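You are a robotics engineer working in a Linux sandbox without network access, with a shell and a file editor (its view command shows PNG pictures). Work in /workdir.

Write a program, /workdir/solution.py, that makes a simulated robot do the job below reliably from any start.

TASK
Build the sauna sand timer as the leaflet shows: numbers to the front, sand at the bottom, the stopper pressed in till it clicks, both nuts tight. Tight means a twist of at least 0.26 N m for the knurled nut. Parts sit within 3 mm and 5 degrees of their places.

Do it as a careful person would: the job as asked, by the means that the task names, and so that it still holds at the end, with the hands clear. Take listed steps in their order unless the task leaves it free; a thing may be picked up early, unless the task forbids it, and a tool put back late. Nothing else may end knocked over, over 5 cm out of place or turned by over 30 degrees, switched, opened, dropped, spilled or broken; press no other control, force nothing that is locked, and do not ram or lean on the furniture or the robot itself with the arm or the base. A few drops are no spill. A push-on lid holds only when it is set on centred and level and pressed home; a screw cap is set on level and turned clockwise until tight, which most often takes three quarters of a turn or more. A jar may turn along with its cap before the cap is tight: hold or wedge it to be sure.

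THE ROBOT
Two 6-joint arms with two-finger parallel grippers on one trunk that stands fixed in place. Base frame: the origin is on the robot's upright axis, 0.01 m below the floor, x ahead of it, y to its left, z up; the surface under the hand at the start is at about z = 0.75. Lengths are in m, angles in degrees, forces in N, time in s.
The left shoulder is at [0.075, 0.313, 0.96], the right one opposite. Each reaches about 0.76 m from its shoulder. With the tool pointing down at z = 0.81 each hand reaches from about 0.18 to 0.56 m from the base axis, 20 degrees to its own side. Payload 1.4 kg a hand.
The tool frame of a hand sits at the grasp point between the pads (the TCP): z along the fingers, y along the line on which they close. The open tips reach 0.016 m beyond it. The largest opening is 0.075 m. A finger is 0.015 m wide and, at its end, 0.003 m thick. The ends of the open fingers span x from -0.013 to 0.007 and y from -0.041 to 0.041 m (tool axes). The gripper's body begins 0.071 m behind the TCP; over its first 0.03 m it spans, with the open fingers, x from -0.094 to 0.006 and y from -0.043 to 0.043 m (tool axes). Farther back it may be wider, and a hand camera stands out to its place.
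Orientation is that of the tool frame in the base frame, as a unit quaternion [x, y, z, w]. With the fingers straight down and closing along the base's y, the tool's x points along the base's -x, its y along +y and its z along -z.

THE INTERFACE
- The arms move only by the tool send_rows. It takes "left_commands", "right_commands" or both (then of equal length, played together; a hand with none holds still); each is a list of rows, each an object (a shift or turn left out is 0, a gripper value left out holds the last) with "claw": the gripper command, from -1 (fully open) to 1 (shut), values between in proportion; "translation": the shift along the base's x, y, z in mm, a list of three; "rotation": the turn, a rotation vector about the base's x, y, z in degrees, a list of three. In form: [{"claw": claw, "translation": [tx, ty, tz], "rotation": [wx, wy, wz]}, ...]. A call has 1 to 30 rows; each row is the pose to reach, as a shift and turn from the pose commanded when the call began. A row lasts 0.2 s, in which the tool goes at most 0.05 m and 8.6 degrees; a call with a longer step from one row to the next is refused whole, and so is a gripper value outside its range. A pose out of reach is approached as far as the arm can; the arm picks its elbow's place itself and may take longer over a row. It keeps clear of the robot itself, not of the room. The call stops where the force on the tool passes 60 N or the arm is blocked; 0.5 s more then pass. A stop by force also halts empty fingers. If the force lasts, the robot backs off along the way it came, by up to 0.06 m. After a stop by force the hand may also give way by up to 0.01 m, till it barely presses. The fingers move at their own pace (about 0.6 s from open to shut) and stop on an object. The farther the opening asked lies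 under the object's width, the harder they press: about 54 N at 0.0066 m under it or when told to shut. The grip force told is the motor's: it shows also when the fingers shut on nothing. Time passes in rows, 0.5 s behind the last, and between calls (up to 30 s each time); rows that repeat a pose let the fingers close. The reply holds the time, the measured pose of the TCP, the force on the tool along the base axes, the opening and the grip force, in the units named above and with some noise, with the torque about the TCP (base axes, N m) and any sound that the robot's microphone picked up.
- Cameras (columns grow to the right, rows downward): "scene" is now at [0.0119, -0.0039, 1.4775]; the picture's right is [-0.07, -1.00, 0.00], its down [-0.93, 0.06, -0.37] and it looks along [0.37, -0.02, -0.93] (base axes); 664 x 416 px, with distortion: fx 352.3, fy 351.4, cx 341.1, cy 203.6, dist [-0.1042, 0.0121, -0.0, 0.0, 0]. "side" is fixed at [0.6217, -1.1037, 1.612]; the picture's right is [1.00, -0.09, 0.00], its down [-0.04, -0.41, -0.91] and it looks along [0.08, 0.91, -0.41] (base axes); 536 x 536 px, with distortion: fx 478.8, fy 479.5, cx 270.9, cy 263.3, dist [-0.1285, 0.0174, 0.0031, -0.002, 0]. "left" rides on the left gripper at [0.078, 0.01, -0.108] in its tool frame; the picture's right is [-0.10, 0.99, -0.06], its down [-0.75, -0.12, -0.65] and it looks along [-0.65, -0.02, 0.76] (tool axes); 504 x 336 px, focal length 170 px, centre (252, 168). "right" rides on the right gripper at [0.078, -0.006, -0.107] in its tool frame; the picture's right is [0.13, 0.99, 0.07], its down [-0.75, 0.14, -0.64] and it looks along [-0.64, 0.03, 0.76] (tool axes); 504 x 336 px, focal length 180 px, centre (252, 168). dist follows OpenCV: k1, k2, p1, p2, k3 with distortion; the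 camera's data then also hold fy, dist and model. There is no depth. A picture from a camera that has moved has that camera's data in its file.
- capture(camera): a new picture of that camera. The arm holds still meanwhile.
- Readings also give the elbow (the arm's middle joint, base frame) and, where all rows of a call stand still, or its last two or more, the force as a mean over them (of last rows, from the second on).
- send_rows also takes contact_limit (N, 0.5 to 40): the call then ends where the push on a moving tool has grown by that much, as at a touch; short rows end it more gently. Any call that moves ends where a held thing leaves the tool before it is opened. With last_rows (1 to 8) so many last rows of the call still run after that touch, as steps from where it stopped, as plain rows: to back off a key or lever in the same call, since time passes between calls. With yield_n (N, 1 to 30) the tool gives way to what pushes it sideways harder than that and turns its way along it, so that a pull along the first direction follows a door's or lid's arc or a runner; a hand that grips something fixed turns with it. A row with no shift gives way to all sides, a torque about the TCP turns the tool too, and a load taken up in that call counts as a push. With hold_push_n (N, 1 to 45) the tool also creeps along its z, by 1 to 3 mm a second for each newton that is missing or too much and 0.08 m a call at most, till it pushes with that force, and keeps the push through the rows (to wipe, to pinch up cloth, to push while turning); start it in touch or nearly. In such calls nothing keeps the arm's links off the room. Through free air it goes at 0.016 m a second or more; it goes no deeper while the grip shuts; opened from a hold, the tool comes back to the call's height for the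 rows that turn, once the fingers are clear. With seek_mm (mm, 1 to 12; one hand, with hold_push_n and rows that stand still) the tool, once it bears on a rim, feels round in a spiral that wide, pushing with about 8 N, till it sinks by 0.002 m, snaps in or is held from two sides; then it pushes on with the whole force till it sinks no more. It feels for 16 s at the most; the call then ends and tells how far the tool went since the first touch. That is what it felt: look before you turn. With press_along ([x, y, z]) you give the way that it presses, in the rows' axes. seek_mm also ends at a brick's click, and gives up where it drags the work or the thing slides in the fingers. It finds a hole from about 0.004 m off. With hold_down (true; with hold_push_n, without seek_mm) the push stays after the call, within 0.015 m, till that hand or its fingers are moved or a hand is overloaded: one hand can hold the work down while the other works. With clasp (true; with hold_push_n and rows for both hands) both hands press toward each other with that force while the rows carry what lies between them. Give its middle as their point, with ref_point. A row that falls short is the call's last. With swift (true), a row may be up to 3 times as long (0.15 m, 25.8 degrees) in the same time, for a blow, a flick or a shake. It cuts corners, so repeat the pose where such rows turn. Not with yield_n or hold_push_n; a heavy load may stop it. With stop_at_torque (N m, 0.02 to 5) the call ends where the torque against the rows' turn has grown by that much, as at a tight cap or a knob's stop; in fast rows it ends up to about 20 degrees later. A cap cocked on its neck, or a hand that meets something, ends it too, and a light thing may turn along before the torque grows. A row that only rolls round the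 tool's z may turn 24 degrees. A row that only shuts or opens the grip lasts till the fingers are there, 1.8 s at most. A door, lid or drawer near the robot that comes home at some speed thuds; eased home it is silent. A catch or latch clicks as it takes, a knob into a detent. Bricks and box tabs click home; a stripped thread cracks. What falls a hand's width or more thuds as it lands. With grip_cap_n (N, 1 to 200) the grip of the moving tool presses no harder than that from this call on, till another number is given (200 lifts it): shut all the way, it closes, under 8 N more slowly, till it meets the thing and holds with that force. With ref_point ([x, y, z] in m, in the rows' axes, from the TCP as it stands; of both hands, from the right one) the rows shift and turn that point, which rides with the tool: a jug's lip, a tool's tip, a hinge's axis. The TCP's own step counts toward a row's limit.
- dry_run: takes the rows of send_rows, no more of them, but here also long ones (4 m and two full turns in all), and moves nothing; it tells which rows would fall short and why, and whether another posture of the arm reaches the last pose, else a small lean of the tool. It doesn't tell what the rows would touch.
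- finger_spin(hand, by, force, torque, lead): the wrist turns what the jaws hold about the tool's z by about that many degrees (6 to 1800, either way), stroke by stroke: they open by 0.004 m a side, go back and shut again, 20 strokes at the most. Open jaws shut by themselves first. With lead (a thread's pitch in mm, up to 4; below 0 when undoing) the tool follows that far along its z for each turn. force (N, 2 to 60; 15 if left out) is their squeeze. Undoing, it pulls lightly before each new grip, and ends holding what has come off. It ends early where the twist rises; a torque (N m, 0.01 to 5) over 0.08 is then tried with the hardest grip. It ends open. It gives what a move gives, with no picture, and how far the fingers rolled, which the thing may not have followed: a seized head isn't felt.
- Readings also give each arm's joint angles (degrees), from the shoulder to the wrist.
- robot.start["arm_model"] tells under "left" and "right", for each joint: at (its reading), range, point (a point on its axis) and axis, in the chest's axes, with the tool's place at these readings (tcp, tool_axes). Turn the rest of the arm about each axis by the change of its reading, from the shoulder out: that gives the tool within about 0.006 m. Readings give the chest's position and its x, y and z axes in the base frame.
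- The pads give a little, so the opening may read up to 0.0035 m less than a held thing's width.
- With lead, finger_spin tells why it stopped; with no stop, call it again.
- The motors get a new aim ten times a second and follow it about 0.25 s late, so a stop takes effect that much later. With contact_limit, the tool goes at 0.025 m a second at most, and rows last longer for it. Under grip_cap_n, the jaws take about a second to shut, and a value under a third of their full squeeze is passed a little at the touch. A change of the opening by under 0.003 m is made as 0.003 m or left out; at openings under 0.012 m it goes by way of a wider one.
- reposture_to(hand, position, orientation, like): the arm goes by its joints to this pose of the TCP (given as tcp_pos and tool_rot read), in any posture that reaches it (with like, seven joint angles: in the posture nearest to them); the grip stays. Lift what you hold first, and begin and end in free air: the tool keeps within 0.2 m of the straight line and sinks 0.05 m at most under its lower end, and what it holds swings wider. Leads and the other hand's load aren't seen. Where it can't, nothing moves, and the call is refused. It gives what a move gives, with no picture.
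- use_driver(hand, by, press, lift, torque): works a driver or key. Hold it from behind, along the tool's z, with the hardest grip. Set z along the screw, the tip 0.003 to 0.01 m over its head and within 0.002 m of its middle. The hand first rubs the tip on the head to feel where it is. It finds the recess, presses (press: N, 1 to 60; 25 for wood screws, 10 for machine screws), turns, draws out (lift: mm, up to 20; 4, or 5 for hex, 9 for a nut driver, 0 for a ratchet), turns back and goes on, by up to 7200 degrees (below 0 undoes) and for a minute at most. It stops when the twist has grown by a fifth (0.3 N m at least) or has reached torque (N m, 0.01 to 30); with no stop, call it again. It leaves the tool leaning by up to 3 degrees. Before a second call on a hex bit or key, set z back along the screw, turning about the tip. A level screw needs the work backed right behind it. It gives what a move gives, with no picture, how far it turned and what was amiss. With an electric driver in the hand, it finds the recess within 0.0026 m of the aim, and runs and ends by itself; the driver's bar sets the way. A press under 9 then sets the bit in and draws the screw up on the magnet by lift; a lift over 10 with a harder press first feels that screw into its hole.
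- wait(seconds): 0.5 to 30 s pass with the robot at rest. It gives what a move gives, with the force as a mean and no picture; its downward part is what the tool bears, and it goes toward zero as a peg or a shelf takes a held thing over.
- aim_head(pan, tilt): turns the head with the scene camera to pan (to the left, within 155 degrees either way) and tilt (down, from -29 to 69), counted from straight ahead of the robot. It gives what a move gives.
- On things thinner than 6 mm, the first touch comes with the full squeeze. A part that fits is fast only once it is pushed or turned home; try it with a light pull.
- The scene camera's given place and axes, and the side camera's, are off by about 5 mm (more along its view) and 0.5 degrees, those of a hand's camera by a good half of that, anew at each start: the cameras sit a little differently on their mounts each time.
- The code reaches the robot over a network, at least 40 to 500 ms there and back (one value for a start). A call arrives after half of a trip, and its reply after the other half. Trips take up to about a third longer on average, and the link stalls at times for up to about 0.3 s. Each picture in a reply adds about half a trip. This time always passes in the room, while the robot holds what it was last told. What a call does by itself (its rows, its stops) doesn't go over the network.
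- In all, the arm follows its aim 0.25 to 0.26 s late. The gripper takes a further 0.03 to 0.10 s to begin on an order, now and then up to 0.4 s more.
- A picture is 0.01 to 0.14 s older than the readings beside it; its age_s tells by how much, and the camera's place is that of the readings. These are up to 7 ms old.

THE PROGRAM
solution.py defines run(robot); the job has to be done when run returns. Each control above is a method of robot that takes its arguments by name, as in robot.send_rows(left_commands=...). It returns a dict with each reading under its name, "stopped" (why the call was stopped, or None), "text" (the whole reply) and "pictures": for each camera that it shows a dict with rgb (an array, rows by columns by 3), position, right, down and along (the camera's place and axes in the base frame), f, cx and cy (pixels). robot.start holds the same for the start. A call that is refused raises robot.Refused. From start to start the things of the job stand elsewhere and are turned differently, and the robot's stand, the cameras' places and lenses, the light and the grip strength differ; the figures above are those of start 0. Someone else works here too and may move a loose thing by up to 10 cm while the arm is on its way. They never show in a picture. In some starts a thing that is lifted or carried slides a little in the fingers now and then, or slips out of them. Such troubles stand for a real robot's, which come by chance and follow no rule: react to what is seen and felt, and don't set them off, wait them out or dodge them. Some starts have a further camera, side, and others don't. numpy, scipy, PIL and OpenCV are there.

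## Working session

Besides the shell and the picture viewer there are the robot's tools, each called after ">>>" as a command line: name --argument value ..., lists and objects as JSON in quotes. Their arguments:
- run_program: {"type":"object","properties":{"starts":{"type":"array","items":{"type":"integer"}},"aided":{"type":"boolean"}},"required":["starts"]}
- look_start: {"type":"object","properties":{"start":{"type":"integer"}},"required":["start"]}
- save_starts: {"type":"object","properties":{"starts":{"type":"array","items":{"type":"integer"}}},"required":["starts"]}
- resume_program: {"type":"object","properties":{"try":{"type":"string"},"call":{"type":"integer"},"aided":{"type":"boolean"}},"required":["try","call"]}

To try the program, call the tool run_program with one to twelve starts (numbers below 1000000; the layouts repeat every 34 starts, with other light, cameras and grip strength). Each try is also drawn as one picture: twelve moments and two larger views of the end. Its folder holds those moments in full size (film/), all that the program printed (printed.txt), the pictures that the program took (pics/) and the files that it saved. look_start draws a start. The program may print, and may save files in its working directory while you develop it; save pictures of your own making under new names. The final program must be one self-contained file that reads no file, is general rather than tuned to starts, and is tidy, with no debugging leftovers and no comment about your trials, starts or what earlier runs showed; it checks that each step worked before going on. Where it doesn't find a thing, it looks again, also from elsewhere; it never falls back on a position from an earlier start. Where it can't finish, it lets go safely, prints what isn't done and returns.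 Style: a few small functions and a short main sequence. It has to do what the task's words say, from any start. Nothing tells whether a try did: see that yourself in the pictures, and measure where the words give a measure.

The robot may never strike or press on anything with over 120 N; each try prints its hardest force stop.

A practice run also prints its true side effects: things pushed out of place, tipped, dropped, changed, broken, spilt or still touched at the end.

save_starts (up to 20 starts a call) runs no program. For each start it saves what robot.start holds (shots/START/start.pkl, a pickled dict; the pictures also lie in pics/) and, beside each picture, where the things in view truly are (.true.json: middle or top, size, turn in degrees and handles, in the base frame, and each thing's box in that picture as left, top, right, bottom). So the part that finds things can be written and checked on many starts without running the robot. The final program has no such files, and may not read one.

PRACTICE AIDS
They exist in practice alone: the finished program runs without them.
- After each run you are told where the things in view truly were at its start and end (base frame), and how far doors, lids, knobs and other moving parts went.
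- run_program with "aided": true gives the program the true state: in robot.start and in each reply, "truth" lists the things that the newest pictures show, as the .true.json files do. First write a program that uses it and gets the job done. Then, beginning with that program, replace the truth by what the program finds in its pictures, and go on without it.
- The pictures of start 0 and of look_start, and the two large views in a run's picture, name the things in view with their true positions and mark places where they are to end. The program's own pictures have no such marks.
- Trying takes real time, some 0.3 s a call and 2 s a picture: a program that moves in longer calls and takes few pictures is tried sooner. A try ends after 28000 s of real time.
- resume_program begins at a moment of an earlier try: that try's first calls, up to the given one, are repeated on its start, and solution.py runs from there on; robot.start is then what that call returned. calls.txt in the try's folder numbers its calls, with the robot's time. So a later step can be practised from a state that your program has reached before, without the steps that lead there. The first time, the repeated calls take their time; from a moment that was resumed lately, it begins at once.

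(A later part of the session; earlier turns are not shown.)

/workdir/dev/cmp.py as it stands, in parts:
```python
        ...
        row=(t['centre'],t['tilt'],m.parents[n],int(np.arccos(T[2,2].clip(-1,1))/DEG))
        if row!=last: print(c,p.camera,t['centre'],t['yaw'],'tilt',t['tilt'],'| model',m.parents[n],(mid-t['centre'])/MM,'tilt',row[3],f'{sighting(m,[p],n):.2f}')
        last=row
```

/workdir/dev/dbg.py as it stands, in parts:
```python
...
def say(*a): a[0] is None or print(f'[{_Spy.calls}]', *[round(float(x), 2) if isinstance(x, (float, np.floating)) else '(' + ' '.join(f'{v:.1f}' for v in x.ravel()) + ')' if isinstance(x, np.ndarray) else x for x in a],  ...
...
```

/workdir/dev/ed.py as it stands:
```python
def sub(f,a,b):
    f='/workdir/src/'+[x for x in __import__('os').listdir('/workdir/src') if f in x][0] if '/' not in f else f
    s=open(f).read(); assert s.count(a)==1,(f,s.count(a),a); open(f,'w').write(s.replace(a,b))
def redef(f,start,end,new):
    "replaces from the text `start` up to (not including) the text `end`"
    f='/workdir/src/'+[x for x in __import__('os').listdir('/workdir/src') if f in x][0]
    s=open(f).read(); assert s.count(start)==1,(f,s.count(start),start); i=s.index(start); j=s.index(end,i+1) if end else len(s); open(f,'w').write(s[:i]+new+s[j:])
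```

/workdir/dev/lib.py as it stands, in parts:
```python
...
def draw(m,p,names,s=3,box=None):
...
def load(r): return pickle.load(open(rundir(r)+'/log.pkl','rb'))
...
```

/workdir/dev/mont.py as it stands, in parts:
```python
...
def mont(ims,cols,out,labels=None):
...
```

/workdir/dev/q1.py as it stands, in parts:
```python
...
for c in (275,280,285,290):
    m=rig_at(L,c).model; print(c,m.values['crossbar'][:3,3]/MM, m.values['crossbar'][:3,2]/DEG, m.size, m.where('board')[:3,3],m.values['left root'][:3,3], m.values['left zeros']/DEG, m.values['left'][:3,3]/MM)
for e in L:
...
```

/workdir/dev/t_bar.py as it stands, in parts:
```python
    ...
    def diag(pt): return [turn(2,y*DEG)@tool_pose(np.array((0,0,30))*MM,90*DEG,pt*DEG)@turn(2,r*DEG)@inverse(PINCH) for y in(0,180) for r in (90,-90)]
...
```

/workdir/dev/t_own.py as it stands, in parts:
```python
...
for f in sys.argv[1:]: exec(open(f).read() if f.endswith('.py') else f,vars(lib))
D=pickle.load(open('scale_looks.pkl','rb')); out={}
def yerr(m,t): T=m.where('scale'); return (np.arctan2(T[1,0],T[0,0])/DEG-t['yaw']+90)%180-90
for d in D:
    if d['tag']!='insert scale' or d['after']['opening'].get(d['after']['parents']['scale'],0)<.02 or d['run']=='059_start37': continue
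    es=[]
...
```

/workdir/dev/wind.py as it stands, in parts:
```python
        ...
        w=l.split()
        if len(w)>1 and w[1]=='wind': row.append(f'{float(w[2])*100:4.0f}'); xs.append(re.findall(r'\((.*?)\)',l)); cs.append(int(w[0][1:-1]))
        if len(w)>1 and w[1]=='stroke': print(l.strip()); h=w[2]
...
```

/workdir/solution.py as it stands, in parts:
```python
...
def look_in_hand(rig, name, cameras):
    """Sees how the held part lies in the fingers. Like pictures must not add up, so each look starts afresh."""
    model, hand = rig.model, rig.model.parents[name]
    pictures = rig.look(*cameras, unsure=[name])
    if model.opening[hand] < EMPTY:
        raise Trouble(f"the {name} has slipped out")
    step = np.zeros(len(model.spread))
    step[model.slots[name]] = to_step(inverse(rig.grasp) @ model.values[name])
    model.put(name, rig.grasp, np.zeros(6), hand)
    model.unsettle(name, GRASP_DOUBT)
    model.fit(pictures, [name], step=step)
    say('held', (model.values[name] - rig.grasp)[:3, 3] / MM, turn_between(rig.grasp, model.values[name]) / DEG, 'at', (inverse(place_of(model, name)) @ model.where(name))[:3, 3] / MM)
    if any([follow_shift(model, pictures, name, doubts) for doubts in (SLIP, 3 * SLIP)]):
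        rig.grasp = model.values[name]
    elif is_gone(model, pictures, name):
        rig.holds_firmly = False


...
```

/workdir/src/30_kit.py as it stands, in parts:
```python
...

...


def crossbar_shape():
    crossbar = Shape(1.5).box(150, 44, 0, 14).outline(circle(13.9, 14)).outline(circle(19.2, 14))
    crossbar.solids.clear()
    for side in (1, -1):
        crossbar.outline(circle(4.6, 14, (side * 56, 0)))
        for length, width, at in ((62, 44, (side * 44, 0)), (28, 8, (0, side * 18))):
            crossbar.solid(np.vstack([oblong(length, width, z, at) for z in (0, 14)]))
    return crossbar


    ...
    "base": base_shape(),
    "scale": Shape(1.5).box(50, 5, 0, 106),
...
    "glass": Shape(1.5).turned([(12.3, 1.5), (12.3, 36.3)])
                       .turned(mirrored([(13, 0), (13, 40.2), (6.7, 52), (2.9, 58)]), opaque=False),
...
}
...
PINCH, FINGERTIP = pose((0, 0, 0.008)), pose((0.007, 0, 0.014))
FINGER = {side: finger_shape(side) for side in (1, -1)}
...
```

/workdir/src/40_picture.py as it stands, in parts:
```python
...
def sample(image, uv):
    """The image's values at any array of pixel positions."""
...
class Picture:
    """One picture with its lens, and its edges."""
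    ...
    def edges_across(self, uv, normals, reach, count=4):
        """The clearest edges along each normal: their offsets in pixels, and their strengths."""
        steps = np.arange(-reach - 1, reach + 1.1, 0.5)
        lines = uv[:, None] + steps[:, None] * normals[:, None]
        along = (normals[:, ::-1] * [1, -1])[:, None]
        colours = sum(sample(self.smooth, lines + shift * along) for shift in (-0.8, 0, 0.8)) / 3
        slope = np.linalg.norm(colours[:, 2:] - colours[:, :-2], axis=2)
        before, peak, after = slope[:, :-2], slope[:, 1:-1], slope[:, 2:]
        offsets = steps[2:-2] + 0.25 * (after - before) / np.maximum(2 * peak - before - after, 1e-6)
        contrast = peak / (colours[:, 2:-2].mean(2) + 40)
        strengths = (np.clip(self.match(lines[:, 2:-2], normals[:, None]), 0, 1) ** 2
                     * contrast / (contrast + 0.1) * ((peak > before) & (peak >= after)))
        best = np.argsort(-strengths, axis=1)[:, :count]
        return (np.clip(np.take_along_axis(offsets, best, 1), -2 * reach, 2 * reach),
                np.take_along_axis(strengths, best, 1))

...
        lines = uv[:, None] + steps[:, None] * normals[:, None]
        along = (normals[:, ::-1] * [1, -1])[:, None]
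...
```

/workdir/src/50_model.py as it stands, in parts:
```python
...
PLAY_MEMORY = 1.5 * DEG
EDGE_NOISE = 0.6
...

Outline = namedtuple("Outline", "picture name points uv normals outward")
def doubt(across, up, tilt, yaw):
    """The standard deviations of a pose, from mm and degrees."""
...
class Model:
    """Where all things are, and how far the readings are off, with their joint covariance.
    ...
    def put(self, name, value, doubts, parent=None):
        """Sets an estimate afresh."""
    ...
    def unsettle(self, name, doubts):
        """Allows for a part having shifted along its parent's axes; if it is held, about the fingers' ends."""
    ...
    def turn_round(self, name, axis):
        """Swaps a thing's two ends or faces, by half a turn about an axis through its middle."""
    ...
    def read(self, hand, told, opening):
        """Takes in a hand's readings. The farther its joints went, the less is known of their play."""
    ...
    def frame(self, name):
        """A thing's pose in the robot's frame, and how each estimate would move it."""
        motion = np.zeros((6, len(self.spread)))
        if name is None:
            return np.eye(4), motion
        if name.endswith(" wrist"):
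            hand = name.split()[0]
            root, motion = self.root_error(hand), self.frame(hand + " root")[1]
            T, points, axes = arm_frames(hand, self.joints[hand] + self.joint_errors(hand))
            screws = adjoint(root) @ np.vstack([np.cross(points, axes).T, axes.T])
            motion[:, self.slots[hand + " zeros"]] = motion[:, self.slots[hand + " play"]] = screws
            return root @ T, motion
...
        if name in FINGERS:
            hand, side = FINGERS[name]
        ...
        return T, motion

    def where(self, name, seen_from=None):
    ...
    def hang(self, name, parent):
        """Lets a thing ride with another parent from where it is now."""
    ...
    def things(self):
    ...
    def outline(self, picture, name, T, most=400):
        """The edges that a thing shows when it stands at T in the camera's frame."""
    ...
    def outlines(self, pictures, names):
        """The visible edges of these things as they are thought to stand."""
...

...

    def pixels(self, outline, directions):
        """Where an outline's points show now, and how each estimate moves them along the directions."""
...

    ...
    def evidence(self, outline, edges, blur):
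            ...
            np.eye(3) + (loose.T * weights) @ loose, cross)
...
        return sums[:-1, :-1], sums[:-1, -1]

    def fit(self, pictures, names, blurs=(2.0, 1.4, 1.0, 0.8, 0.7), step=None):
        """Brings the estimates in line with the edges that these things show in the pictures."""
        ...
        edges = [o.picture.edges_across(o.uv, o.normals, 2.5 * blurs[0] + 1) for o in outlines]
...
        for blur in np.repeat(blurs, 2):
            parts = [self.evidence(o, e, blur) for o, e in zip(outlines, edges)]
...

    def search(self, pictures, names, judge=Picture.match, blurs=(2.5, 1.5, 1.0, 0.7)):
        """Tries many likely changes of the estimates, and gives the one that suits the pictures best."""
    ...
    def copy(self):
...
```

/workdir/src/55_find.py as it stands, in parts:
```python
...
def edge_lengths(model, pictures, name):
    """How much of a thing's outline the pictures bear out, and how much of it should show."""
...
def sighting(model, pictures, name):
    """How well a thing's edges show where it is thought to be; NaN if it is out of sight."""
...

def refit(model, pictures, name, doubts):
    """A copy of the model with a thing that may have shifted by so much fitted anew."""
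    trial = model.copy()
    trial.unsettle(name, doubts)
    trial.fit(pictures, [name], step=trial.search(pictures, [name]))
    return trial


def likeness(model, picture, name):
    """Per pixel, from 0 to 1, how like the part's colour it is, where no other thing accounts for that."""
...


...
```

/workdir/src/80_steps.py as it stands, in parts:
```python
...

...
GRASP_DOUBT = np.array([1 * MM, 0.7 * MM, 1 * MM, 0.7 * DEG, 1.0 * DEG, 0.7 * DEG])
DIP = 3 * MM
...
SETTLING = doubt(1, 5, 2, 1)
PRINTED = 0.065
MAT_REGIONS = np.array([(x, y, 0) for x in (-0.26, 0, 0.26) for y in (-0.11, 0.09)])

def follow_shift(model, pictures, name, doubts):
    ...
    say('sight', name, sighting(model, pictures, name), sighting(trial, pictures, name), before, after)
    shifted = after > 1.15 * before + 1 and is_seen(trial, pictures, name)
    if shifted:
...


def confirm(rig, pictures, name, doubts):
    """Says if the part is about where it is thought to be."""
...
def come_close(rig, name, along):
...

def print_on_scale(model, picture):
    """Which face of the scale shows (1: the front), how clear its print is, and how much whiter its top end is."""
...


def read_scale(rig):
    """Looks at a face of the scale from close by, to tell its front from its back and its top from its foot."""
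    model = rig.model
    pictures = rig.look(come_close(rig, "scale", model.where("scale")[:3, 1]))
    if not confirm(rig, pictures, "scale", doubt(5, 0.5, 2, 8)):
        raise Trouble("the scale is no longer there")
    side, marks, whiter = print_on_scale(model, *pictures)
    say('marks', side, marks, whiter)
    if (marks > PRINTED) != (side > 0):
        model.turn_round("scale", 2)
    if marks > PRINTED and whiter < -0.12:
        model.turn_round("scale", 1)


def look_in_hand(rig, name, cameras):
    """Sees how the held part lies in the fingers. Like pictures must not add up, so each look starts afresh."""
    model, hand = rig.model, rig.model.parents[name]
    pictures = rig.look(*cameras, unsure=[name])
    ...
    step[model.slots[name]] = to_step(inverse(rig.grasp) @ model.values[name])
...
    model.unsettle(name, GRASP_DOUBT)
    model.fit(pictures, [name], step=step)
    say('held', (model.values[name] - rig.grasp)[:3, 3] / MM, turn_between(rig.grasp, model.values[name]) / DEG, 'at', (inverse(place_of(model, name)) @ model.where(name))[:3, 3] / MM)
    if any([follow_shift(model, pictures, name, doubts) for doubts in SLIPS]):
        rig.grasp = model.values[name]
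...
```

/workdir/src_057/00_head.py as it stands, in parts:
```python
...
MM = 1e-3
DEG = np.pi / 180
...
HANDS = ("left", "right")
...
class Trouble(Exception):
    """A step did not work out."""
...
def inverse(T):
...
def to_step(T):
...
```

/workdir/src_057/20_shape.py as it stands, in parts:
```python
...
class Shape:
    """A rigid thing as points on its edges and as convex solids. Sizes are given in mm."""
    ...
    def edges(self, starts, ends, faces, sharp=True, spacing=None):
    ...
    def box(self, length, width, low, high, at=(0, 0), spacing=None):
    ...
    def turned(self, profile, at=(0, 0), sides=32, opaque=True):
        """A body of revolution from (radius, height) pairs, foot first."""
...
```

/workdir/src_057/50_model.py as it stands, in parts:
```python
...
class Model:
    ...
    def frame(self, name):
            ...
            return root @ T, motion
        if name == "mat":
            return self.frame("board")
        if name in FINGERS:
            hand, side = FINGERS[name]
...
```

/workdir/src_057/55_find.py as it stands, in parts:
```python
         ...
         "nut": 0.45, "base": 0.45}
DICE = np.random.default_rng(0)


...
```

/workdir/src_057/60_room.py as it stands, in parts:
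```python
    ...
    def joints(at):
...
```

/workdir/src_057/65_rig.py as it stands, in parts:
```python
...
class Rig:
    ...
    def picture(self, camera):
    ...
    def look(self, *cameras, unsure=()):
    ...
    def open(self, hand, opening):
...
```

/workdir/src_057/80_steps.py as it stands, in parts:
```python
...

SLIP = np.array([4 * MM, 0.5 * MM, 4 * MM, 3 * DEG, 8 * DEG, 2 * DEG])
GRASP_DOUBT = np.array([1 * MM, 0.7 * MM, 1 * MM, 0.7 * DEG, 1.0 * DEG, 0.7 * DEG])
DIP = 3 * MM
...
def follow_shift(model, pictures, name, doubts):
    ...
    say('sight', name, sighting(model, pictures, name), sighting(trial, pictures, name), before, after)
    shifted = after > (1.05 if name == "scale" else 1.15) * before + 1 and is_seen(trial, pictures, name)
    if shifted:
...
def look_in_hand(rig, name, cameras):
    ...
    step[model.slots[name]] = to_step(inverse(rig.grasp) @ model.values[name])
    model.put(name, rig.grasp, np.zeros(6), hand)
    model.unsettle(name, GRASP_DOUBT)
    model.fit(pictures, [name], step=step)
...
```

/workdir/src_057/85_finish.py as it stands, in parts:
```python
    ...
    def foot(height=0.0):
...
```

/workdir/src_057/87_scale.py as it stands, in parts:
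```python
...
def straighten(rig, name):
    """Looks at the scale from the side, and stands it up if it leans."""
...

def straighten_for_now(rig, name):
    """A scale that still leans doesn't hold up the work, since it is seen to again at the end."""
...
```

```bash
cd /workdir/dev; export OMP_NUM_THREADS=1 OPENBLAS_NUM_THREADS=1; grep -c ticks ../src/*.py | tr '\n' ' '; cat > /tmp/e4.py <<'EOF'
from ed import *
sub('kit', '''def crossbar_shape():''', '''def ticks_shape():
    """The middle lines of the ticks that are printed on the scale's front."""
    starts = [(x, -2.5, z) for x in (-22, 14) for z in (24.3, 39.3, 54.3)]
    return Shape(1).edges(starts, np.add(starts, (8, 0, 0)), [(0, -1, 0)] * 2)


def crossbar_shape():''')
sub('kit', '''    "scale": Shape(1.5).box(50, 5, 0, 106),
''', '''    "scale": Shape(1.5).box(50, 5, 0, 106),
    "ticks": ticks_shape(),
''')
sub('kit', '''PINCH, FINGERTIP =''', '''BELONGS_TO = {"mat": "board", "ticks": "scale"}
PINCH, FINGERTIP =''')
sub('model', '''        if name == "mat":
            return self.frame("board")
''', '''        if name in BELONGS_TO:
            return self.frame(BELONGS_TO[name])
''')
sub('picture', '''                np.take_along_axis(strengths, best, 1))
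''', '''                np.take_along_axis(strengths, best, 1))

    def line_across(self, uv, normals):
        """The darkest thin line along each normal: its offset in pixels, and its strength."""
        steps = np.arange(-6, 6.1, 0.1)
        lines = uv[:, None] + steps[:, None] * normals[:, None]
        along = (normals[:, ::-1] * [1, -1])[:, None]
        shade = np.mean([sample(self.tint[..., 2], lines + shift * along) for shift in (-1.5, -0.5, 0.5, 1.5)], 0)
        shade = cv2.blur(shade, (7, 1))
        darkness = np.minimum(shade[:, :-30], shade[:, 30:]) - shade[:, 15:-15]
        near = np.abs(steps[15:-15] - steps[15 + darkness.argmax(1), None]) < 0.8
        middle = np.argmax(near * (shade[:, 5:-25] + shade[:, 25:-5] - 2 * shade[:, 15:-15]), 1)
        return steps[15 + middle, None], (darkness.max(1, keepdims=True) / 0.15).clip(0, 1)
''')
sub('model', '''EDGE_NOISE = 0.6
''', '''EDGE_NOISE = 0.6
# A printed line tells its place far better than an edge, and nothing else shows well how the scale is turned.
TICK_WEIGHT = 20
''')
sub('model', '''    def pixels(self, outline, directions):''', '''    def ticks(self, pictures, least=5):
        """The scale's ticks in those pictures that show them, at more than so many points."""
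        return [o for o in self.outlines(pictures, ["ticks"])
                if len(o.uv) > least and np.percentile(o.picture.line_across(o.uv, o.normals)[1], 30) > 0.4]

    def pixels(self, outline, directions):''')
sub('model', '''        return sums[:-1, :-1], sums[:-1, -1]
''', '''        sums *= TICK_WEIGHT if outline.name == "ticks" else 1
        return sums[:-1, :-1], sums[:-1, -1]
''')
sub('model', '''        for blur in np.repeat(blurs, 2):''', '''        for o in self.ticks(pictures, least=17) if "scale" in names else ():
            outlines.append(o)
            edges.append(o.picture.line_across(o.uv, o.normals))
        for blur in np.repeat(blurs, 2):''')
redef('find', 'def refit(', 'def likeness(', '''def refit(model, pictures, name, doubts):
    """A copy of the model with a thing that may have shifted by so much fitted anew."""
    trial = model.copy()
    trial.unsettle(name, doubts)
    trial.fit(pictures, [name], step=trial.search(pictures, [name]))
    return trial


''')
sub('find', 'DICE = np.random.default_rng(0)\n', '')
sub('steps', '(1.05 if name == "scale" else 1.15) * before', '1.15 * before')
sub('steps', '''SLIP = np.array([4 * MM, 0.5 * MM, 4 * MM, 3 * DEG, 8 * DEG, 2 * DEG])
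''', '''SLIPS = [np.array([slide * MM, 0.5 * MM, slide * MM, 3 * DEG, 8 * DEG, 2 * DEG]) for slide in (4, 12)]
SKEW = doubt(0, 0, 0, 4)
''')
sub('steps', 'for doubts in (SLIP, 3 * SLIP)', 'for doubts in SLIPS')
sub('steps', '''    model.put(name, rig.grasp, np.zeros(6), hand)
''', '''    model.put(name, rig.grasp, SKEW * bool(name == "scale" and model.ticks(pictures[:1])), hand)
''')
EOF
PYTHONPATH=. python /tmp/e4.py; grep -n "SLIP\b" ../src/*.py; sed -i 's/SLIP\*/SLIPS[0]*/' t_own.py; (python t_own.py > /tmp/a.txt 2>&1 & ALL=1 python t_chain.py > /tmp/b.txt 2>&1; wait); cat /tmp/a.txt /tmp/b.txt
```

```text
../src/00_head.py:0 ../src/10_arm.py:0 ../src/20_shape.py:0 ../src/30_kit.py:0 ../src/40_picture.py:0 ../src/50_model.py:0 ../src/55_find.py:0 ../src/60_room.py:0 ../src/65_rig.py:0 ../src/70_survey.py:0 ../src/75_plan.py:0 ../src/80_steps.py:0 ../src/85_finish.py:0 ../src/87_scale.py:0 ../src/90_run.py:0 04546 p8 0/0 0/0 | 04840 p24 1/0 -0/-1 1/0 | 04880 p8 0/0 0/0 | 05137 p8 -0/-0 -0/-0 | 05138 p8 -0/0 -0/-0 | 05139 p56 0/-0 0/-0 | 05141 p16 1/1 1/0 | 055114 p8 0/-0 0/0 -0/-1 0/-0 | 05537 p8 -1/-1 -1/-1 -1/-1 -1/-1 | 05537 p16 -2/-2 | 05573 p48 -0/-1 0/-0 | 05574 p24 0/0 1/0 | 059114 p24 0/0 -0/-0 -1/-1 -0/-0 | 059114 p48 0/0 -1/-1 0/-0 | 059114 p40 -0/-1 | 05917 p8 -1/-1 | 05917 p16 -0/-0 0/0 | 05923 p16 0/0 1/1
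rms 0.61 >2 0.0
051_start37 36 w46: (-2) t-2 s-2 s-4
t 72 yaw rms 0.73 >2: 1 >3: 0 pos [0.2 0.3 0.6] [4.8 5.3 2. ] sight [0.49 0.63 0.71]
s 111 yaw rms 0.92 >2: 5 >3: 1 pos [-0.1 -0.3  0.2] [5.5 3.  2. ] sight [0.51 0.66 0.74]
i 55 yaw rms 0.81 >2: 0 >3: 0 pos [ 0.5 -1.1  0.9] [4.7 4.9 2.3] sight [0.56 0.61 0.68]
cpu per look 0.24428990496638653
```

```bash
cd /workdir/dev; export OMP_NUM_THREADS=1 OPENBLAS_NUM_THREADS=1; cat > v_min.py <<'EOF'
def line_across(self, uv, normals):
        steps = np.arange(-6, 6.1, 0.1)
        lines = uv[:, None] + steps[:, None] * normals[:, None]
        shade = cv2.blur(sample(self.tint[..., 2], lines), (9, 1))
        darkness = np.minimum(shade[:, :-30], shade[:, 30:]) - shade[:, 15:-15]
        return steps[15 + darkness.argmax(1), None], (darkness.max(1, keepdims=True) / 0.15).clip(0, 1)
Picture.line_across=line_across
EOF
cat > t_cal.py <<'EOF'
# foot position with ticks, against the old estimate at the last look before it went in, and the tap that went in
from lib import *
import lib,re
lib.say=lambda *a:0
for f in sys.argv[1:]: exec(open(f).read() if f.endswith('.py') else f,vars(lib))
D=pickle.load(open('scale_looks.pkl','rb')); out=[]
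class R: pass
for d,nx in zip(D,D[1:]):
    if d['tag']==nx['tag']=='insert scale' and d['aligned']['parents']['scale'] in HANDS and nx['before']['parents']['scale']=='base':
        old=Model(); vars(old).update(d['after']); rig=R(); rig.model=m=Model(); vars(m).update(copy.deepcopy(d['aligned'])); pics=[Picture(*s) for s in d['shots']]
        rig.look=lambda *a,**k: pics; rig.grasp=d['rig']['grasp']; lib.look_in_hand(rig,'scale',[])
        s=to_step(inverse(old.where('scale','base'))@m.where('scale','base'))/doubt(1,1,1,1)
        txt=[l for l in open(f"../runs/{d['run']}/log.txt") if l[0]=='[' and d['call']<=int(l[1:l.index(']')])<nx['call'] and ' lower ' in l]
        ins=[np.array(re.search(r'\((.*?)\)',l)[1].split(),float) for l in txt]; ins=[v for v in ins if v[2]<9]
        print(d['run'],d['call'],[o.picture.camera[0]+str(len(o.uv)) for o in m.ticks(pics)],s.round(1),'in at',ins[0],'->',(ins[0]+s[:3]).round(1)[:2]); out.append([*s,*ins[0][:2],*(ins[0]+s[:3])[:2]])
print(np.median(out,0).round(2),np.std(out,0).round(2))
EOF
(python t_own.py v_min.py | tail -1 > /tmp/a.txt 2>&1 & python t_cal.py > /tmp/b.txt 2>&1; wait); cat /tmp/a.txt /tmp/b.txt; python t_cal.py v_min.py | tail -2
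```

```text
rms 0.57 >2 0.0
045_start46 83 ['r36'] [ 0.1 -0.6  0.4 -0.4 -0.   0.2] in at [-1.2  0.3 -8.9] -> [-1.1 -0.3]
045_start47 63 ['r12'] [-0.  0.  0. -0. -0.  0.] in at [-0.4  0.9 -9.7] -> [-0.4  0.9]
046_start49 74 ['r9'] [-0.  0. -0.  0.  0.  0.] in at [ 0.1 -0.5  5.4] -> [ 0.1 -0.5]
048_start40 112 ['r28'] [-0.   0.1  0.1 -0.1  0.  -0. ] in at [-0.2  0.   4.2] -> [-0.2  0.1]
048_start80 81 ['r39'] [ 0.1 -0.3 -0.2 -0.1 -0.  -0.2] in at [-0.6 -0.5  5. ] -> [-0.5 -0.8]
051_start37 112 ['r39'] [-0.   0.1  0.6 -0.3  0.  -0. ] in at [-1.2 -0.5  4.8] -> [-1.2 -0.4]
051_start38 83 ['r33'] [-0.2 -0.2  1.6 -0.5  0.1  0.2] in at [-0.7 -0.4  4.8] -> [-0.9 -0.6]
051_start39 79 ['l28'] [ 0.1 -0.5 -0.2 -0.  -0.1  0.7] in at [ 1.4 -1.3  8.9] -> [ 1.5 -1.8]
051_start41 81 ['r33'] [ 0.   0.2  0.1 -0.1  0.   0.5] in at [-0.7  0.4  5.6] -> [-0.7  0.6]
055_start37 302 ['r38'] [-0.  -0.   0.3 -0.3  0.  -0.6] in at [-0.8 -0.7  3.7] -> [-0.8 -0.7]
055_start73 89 ['l24'] [ 0.   0.5  0.6  0.5 -0.   0.9] in at [ 0.4 -0.5  4.8] -> [ 0.4 -0. ]
055_start74 87 ['r33'] [-0.  -0.2  0.3 -0.3 -0.   0.1] in at [1.5 0.9 6.7] -> [1.5 0.7]
059_start114 458 ['l29'] [ 0.  -1.2  0.5 -0.9 -0.1 -0.6] in at [ 2.1 -1.1  8. ] -> [ 2.1 -2.3]
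059_start17 143 ['r36'] [-0.1 -0.7  0.2 -0.6  0.1 -0.6] in at [ 1.1 -0.4  6. ] -> [ 1.  -1.1]
059_start23 120 ['r35'] [ 0.1 -0.9 -0.  -0.4 -0.1  0.3] in at [0.1 0.1 7.2] -> [ 0.2 -0.8]
059_start37 121 [] [0. 0. 0. 0. 0. 0.] in at [ 1.4 -0.2  5.3] -> [ 1.4 -0.2]
[-0.   -0.13  0.16 -0.19 -0.01  0.01 -0.05 -0.4  -0.06 -0.43] [0.07 0.43 0.44 0.32 0.05 0.43 1.02 0.61 1.03 0.82]
059_start37 121 [] [0. 0. 0. 0. 0. 0.] in at [ 1.4 -0.2  5.3] -> [ 1.4 -0.2]
[-0.    0.    0.18 -0.15  0.01  0.07 -0.05 -0.4  -0.05 -0.39] [0.07 0.43 0.45 0.39 0.07 0.49 1.02 0.61 1.04 0.8 ]
```

```bash
cd /workdir/dev; export OMP_NUM_THREADS=1 OPENBLAS_NUM_THREADS=1; cat > /tmp/e5.py <<'EOF'
from ed import *
redef('picture', '''        along = (normals[:, ::-1] * [1, -1])[:, None]
        shade = np.mean(''', None, '''        shade = cv2.blur(sample(self.tint[..., 2], lines), (9, 1))
        darkness = np.minimum(shade[:, :-30], shade[:, 30:]) - shade[:, 15:-15]
        return steps[15 + darkness.argmax(1), None], (darkness.max(1, keepdims=True) / 0.15).clip(0, 1)


''')
redef('steps', 'def print_on_scale(', 'def look_in_hand(', '''def read_scale(rig):
    """Looks at a face of the scale from close by, to tell its front from its back and its top from its foot."""
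    model = rig.model
    pictures = rig.look(come_close(rig, "scale", model.where("scale")[:3, 1]))
    if not confirm(rig, pictures, "scale", doubt(5, 0.5, 2, 8)):
        model.hang("scale", "board")
        raise Trouble("the scale is no longer there")
    say('marks', [len(o.uv) for o in model.outlines(pictures, ["ticks"])], len(model.ticks(pictures)))
    for axis in (1, 2, 1, 2):
        if model.ticks(pictures):
            return
        model.turn_round("scale", axis)
    if model.outlines(pictures, ["ticks"]):
        model.turn_round("scale", 2)


''')
sub('steps', 'PRINTED = 0.065\n', '')
redef('87_scale', 'def straighten_for_now(', None, '''def check_scale(rig, name):
    """Sees that the numbers face the front. A lean doesn't hold up the work, since it is seen to again at the end."""
    read_scale(rig)
    if np.diag(rig.model.values[name]).min() < 0:
        rig.model.hang(name, "board")
        raise Trouble(f"the {name} is the wrong way round")
    with contextlib.suppress(Trouble):
        straighten(rig, name)


''')
sub('run', 'straighten_for_now', 'check_scale')
EOF
PYTHONPATH=. python /tmp/e5.py
cat > v_sp.py <<'EOF'
_tk=Model.ticks
Model.ticks=lambda s,p,least=5:[o._replace(outward=(o.points[:,2]-o.points[:,2].mean())/.003) for o in _tk(s,p,least)]
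EOF
(python t_cal.py v_sp.py | tail -1; python t_own.py v_sp.py | tail -1) & python show.py 059_start37 "130,134," 0 scale 3 both; wait; tail -8 ../runs/059_start37/log.txt
```

```text
[-0.   -0.12  0.12 -0.13  0.    0.06 -0.05 -0.4  -0.04 -0.38] [0.07 0.36 0.45 0.4  0.07 0.46 1.02 0.61 1.04 0.64]
rms 0.58 >2 0.0
[131] < confirm scale True
[131] placed True (0.2 20.3 4.9) (0.1 -1.6) base (0.1 30.9 -0.0)
[131] > straighten scale 5.9 min
[131] > come_close scale
[134] leans 5.9:8 3.9:9 3.2:7 -3.0:25 -3.0:25 -6.2:24 -6.6:24
[134] lean -2.69 0.38
[134] ! straighten scale the scale can't be seen in its slot
[138] cpu 52
```

View /workdir/pics/b.png

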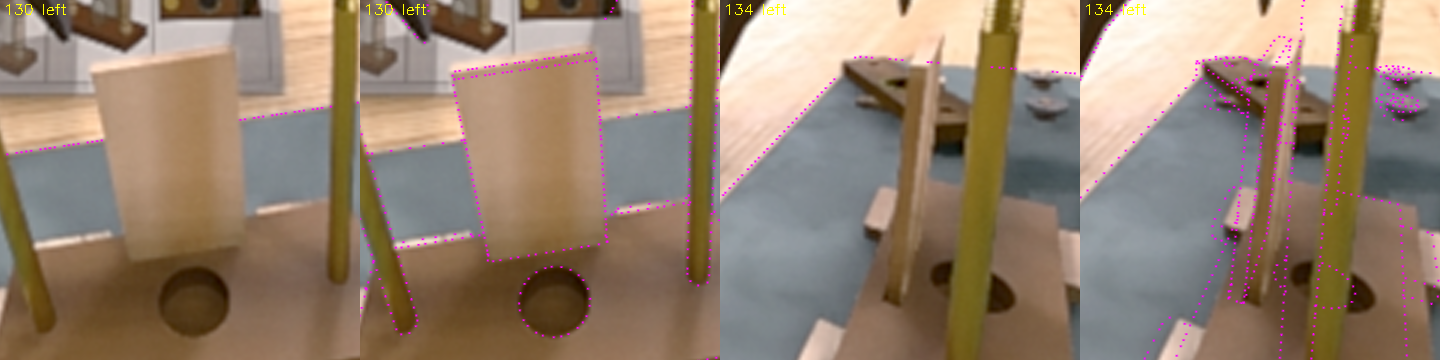

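```bash
cd /workdir/dev; export OMP_NUM_THREADS=1 OPENBLAS_NUM_THREADS=1; cat > /tmp/e6.py <<'EOF'
from ed import *
sub('model', '''            outlines.append(o)
''', '''            outlines.append(o._replace(outward=(o.points[:, 2] - o.points[:, 2].mean()) / (3 * MM)))
''')
EOF
PYTHONPATH=. python /tmp/e6.py; cat > t_al.py <<'EOF'
from lib import *
np.set_printoptions(precision=2,suppress=True,linewidth=200)
D=pickle.load(open('scale_looks.pkl','rb')); ims=[]
for d in D:
    if d['run']=='059_start37' and d['call'] in(23,97,117,131,134):
        for k in('before','aligned'):
            m=Model(); vars(m).update(d[k]); p=Picture(*d['shots'][0]); sd=np.sqrt(np.diag(m.spread))
            print(d['call'],k,p.camera,[f'{sighting(m,[p],n):.2f}' for n in('board','base','crossbar')],'q',(m.joints['left']/DEG).round(0),'zeros',m.values['left zeros']/DEG,'play',m.values['left play']/DEG, sd[m.slots['left zeros']]/DEG if d['call']==134 else '')
            if d['call']==134: ims.append(draw(m,p,m.things(),1.5))
mont(ims,2,'/workdir/pics/b.png',['before','aligned'])
bad=[]
for d in D:
    if 'aligned' not in d: continue
    m=Model(); vars(m).update(d['aligned'])
    for s in d['shots']:
        p=Picture(*s); f,e=np.sum([edge_lengths(m,[p],n) for n in('board','base')],0); bad.append((f/max(e,1),e,d['run'],d['call'],p.camera,d['tag']))
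bad.sort(); print(np.percentile([b[0] for b in bad],[1,5,25,50])); [print(f'{b[0]:.2f} {b[1]:.0f}',*b[2:]) for b in bad[:12]]
EOF
python t_al.py
```

```text
23 before left ['0.40', '0.20', 'nan'] q [-15.  26. 120. -18.  71. -14.] zeros [-0.31 -0.08 -0.13 -4.34 -1.7  -0.13] play [ 0.  0.  0.  0. -0.  0.] 
23 aligned left ['0.78', '0.76', 'nan'] q [-15.  26. 120. -18.  71. -14.] zeros [-0.45  0.08  0.16 -5.06 -2.1  -0.35] play [-0.06  0.03  0.12 -0.04 -0.14 -0.06] 
97 before left ['0.56', '0.27', '0.13'] q [-10.  48.  65.  62.  54. -72.] zeros [-0.07 -0.04  1.45 -6.52 -1.84 -0.28] play [-0. -0. -0. -0.  0.  0.] 
97 aligned left ['0.85', '0.50', '0.26'] q [-10.  48.  65.  62.  54. -72.] zeros [ 0.05 -0.1   1.55 -6.54 -1.74 -0.03] play [-0.16  0.47 -0.31 -0.24  0.    0.05] 
131 before left ['0.47', '0.54', '0.36'] q [ 25.  45.  65.  45. 104.  18.] zeros [-0.17 -0.06  1.76 -6.73 -2.09 -0.22] play [ 0.01  0.01  0.    0.   -0.13  0.02] 
131 aligned left ['0.80', '0.84', '0.76'] q [ 25.  45.  65.  45. 104.  18.] zeros [-0.19  0.    1.78 -6.76 -2.16 -0.19] play [ 0.03  0.21  0.06  0.03 -0.13  0.03] 
134 before left ['0.40', '0.22', '0.01'] q [  9.  58.  45.  52.  66. -35.] zeros [-0.19 -0.    1.79 -6.76 -2.16 -0.2 ] play [ 0.  0.  0.  0. -0.  0.] [0.27 0.19 0.16 0.14 0.12 0.31]
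134 aligned left ['0.54', '0.29', '0.19'] q [  9.  58.  45.  52.  66. -35.] zeros [-0.17  0.14  1.67 -6.78 -2.18 -0.15] play [-0.02  0.22  0.16 -0.29  0.53 -0.29] [0.27 0.19 0.15 0.13 0.11 0.31]
[0.52 0.71 0.76 0.79]
0.00 0 055_start37 63 right take scale
0.00 0 055_start37 279 right take scale
0.00 0 055_start74 65 right take scale
0.00 0 059_start114 99 right take scale
0.41 396 059_start37 134 left straighten scale
0.45 309 057_start56 156 scene set_down scale
0.46 300 057_start56 69 scene set_down scale
0.46 305 057_start56 73 scene set_down scale
0.47 305 057_start56 152 scene set_down scale
0.48 300 057_start114 156 scene set_down scale
0.52 298 057_start114 73 scene set_down scale
0.52 292 057_start114 152 scene set_down scale/workdir/dev/t_al.py:7: RuntimeWarning: invalid value encountered in sqrt
  m=Model(); vars(m).update(d[k]); p=Picture(*d['shots'][0]); sd=np.sqrt(np.diag(m.spread))
```

View /workdir/pics/b.png

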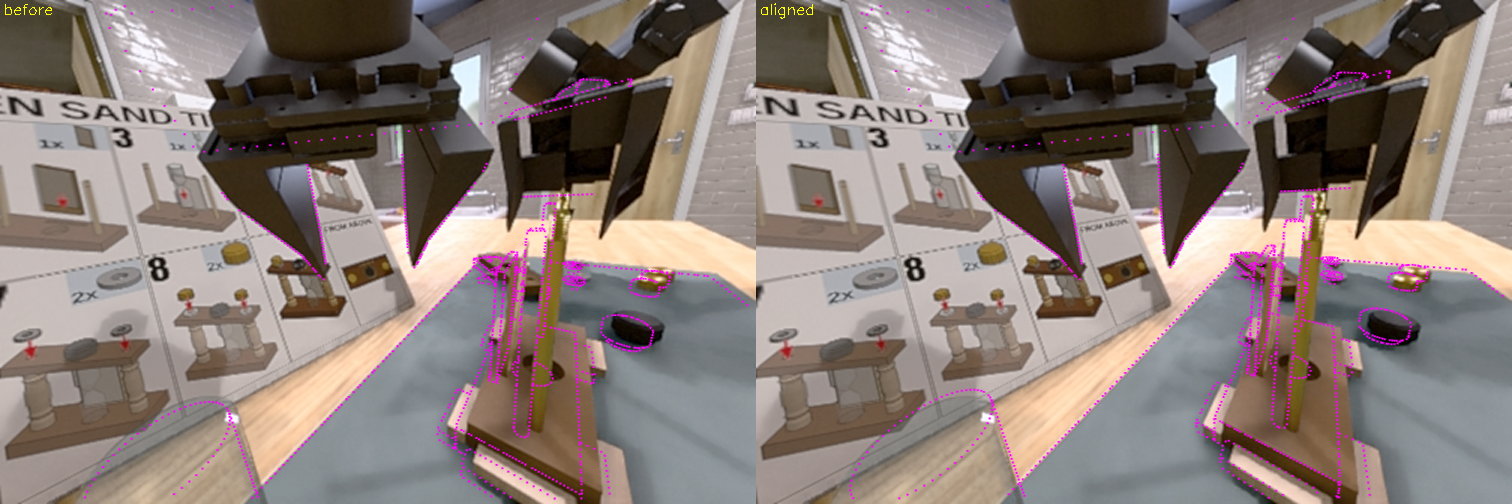

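```bash
cd /workdir/dev; export OMP_NUM_THREADS=1 OPENBLAS_NUM_THREADS=1; cat > t_z.py <<'EOF'
from lib import *
np.set_printoptions(precision=1,suppress=True,linewidth=200)
D=pickle.load(open('scale_looks.pkl','rb')); last={}; first={}
for d in D: last[d['run']]=d; first.setdefault(d['run'],d)
for r,d in last.items():
    if r[:3] in('056','057') and r[-2:]!='37': continue
    v=d['after']['values']; f=first[r]['before']['values']
    print(r[:3],r[9:],f"k {f['size'][0]:.3f} {v['size'][0]:.3f} {max(d['truth']['size'])/.106:.3f}",f['left zeros']/DEG,v['left zeros']/DEG,v['right zeros']/DEG,'%.0e'%np.diag(d['after']['spread']).min())
EOF
python t_z.py
```

```text
045 46 k 0.985 0.978 0.981 [ 0.   0.   0.2 -0.9  0.5 -1.3] [ 0.1  0.1  0.7 -1.3  0.6 -1.2] [-0.   0.5  0.3  2.2  0.4 -0.1] -2e-34
045 47 k 0.986 0.973 0.972 [-0.2  0.2  0.3  4.1  0.6  2.5] [-0.1  0.2  0.4  3.9  0.5  1.8] [ 0.2  0.2  0.1  1.6  1.8 -1.1] -1e-33
046 48 k 0.941 0.938 0.943 [-0.3  0.2  0.2  3.3 -1.   1.9] [-0.4  0.3  0.6  3.2 -1.1  1.9] [ 0.7  0.2 -0.  -2.   2.6 -3.5] -6e-32
046 49 k 0.949 0.942 0.943 [0.2 0.2 0.3 4.2 2.5 0.6] [0.3 0.3 0.6 4.3 2.2 0.5] [ 0.3  0.1  0.4  2.   1.1 -0.4] -1e-35
048 40 k 0.935 0.928 0.934 [-0.4  0.2  0.3  1.9  0.1 -1.4] [-0.   0.7  0.9  1.3  0.  -1.4] [ 0.1  0.3  0.2 -1.9 -1.   2.1] -1e-33
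048 80 k 0.975 0.975 0.981 [ 0.1  0.1  0.3 -1.2  0.4 -1.2] [ 0.2  0.4  0.4 -1.6  0.6 -1.5] [-0.1  0.6  0.3  2.   0.  -0.3] -2e-33
050 50 k 0.978 0.988 0.991 [-0.2  0.1  0.2 -1.4 -1.6  1.1] [-0.3  0.6 -0.3 -1.3 -2.2  0.5] [-0.1  0.3  0.5 -3.1  0.9 -4.5] -1e-32
050 53 k 0.969 0.981 0.981 [ 0.2  0.1  0.2  1.2  1.5 -0.3] [ 0.2  0.6  0.3  1.1  1.6 -0.8] [ 0.3  0.2  0.4 -3.9 -0.2 -2.1] -2e-33
051 37 k 0.947 0.923 0.925 [-0.7  0.3  0.1 -5.9 -1.4 -0.6] [-0.3 -0.8  3.  -6.9 -2.2 -0.7] [-1.   0.3  0.5  2.2 -0.6  3.8] -2e-33
051 38 k 0.924 0.925 0.925 [-0.2  0.1  0.3  0.4 -0.7  0.1] [ 0.   0.9 -0.1 -0.1 -1.  -0.2] [ 0.1  0.6 -0.  -2.6  1.1 -0.6] -1e-31
051 39 k 0.976 0.968 0.972 [-0.   0.2  0.3  2.4  1.   1.4] [0.3 0.9 0.1 2.4 1.1 1.1] [0.1 0.6 0.6 1.4 1.1 1. ] -5e-33
051 41 k 0.946 0.957 0.962 [-0.1  0.2  0.5  1.2  0.7 -1.9] [ 0.1  0.4  0.5  0.7  0.5 -2.9] [-0.1  0.8 -0.   1.2  0.4 -2.7] -5e-34
055 114 k 0.983 0.978 0.981 [ 0.1  0.1  0.2 -1.   0.4 -1.1] [ 0.1  0.2  0.7 -1.8  0.6 -1.2] [-0.1  0.7  0.4  2.   0.1 -0.3] -9e-34
055 37 k 0.949 0.918 0.925 [-0.4  0.3  0.2 -5.9 -1.4 -0.2] [-0.1 -0.8  3.5 -7.3 -2.2 -0.7] [-1.4  0.5  0.9  1.9 -0.8  3.7] -5e-33
055 43 k 0.952 0.944 0.953 [-0.1  0.1  0.1  2.1 -0.8 -0. ] [-0.4  0.3  0.5  1.5 -1.1 -0.5] [-0.2  0.5  0.3  0.3 -0.6 -1.2] -1e-33
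055 56 k 0.981 0.988 1.000 [-0.1  0.2  0.4  0.8  0.3  0.4] [-0.1  0.6  0.2  1.1  0.5  0.2] [ 0.1  0.   0.2 -1.8  0.1  1.2] -1e-32
055 73 k 0.980 0.973 0.972 [-0.1  0.2  0.3  2.6  1.4  1.3] [ 0.2  0.7 -0.2  2.7  1.1  1.5] [0.4 0.7 0.  2.  1.2 1.4] -7e-34
055 74 k 0.940 0.931 0.934 [-0.3  0.1  0.3  2.  -0.  -1.1] [-0.2  0.5  0.9  1.2  0.  -1.1] [ 0.3  0.2  0.1 -1.5 -0.9  2.4] -2e-34
056 37 k 0.948 0.934 0.925 [-0.4  0.1  0.1 -5.2 -1.5 -0.3] [-0.2  0.5  0.  -6.  -2.2 -0.1] [-0.9 -0.   0.8  2.2 -0.9  4.1] -6e-33
057 37 k 0.945 0.929 0.925 [-0.3 -0.1 -0.1 -4.3 -1.8 -0.3] [ 0.1 -0.1  1.2 -6.3 -2.4  0.2] [-0.5  0.2  0.2  2.3 -0.6  4.3] -2e-33
059 114 k 0.980 0.977 0.981 [ 0.1  0.1  0.2 -1.1  0.5 -1.2] [ 0.1  0.2  0.3 -1.5  0.4 -1.5] [ 0.   0.6  0.6  2.1 -0.  -0.2] -2e-33
059 17 k 0.928 0.929 0.925 [-0.4  0.2  0.5  1.9  1.   2.8] [-0.2  0.2  0.3  1.9  0.9  2.6] [ 0.4  0.8  0.8  0.3  1.2 -5.1] -3e-33
059 23 k 0.950 0.950 0.953 [-0.1  0.2  0.3  1.8  0.6 -0.7] [-0.1  0.6  0.5  1.5  0.2 -1.5] [ 0.3  0.9  0.7 -2.3  1.  -2.1] -4e-36
059 37 k 0.945 0.927 0.925 [-0.3 -0.1 -0.1 -4.4 -1.7 -0.1] [-0.2  0.1  1.7 -6.8 -2.2 -0.2] [-0.5  0.3  0.3  2.4 -0.6  4.5] -1e-33
```

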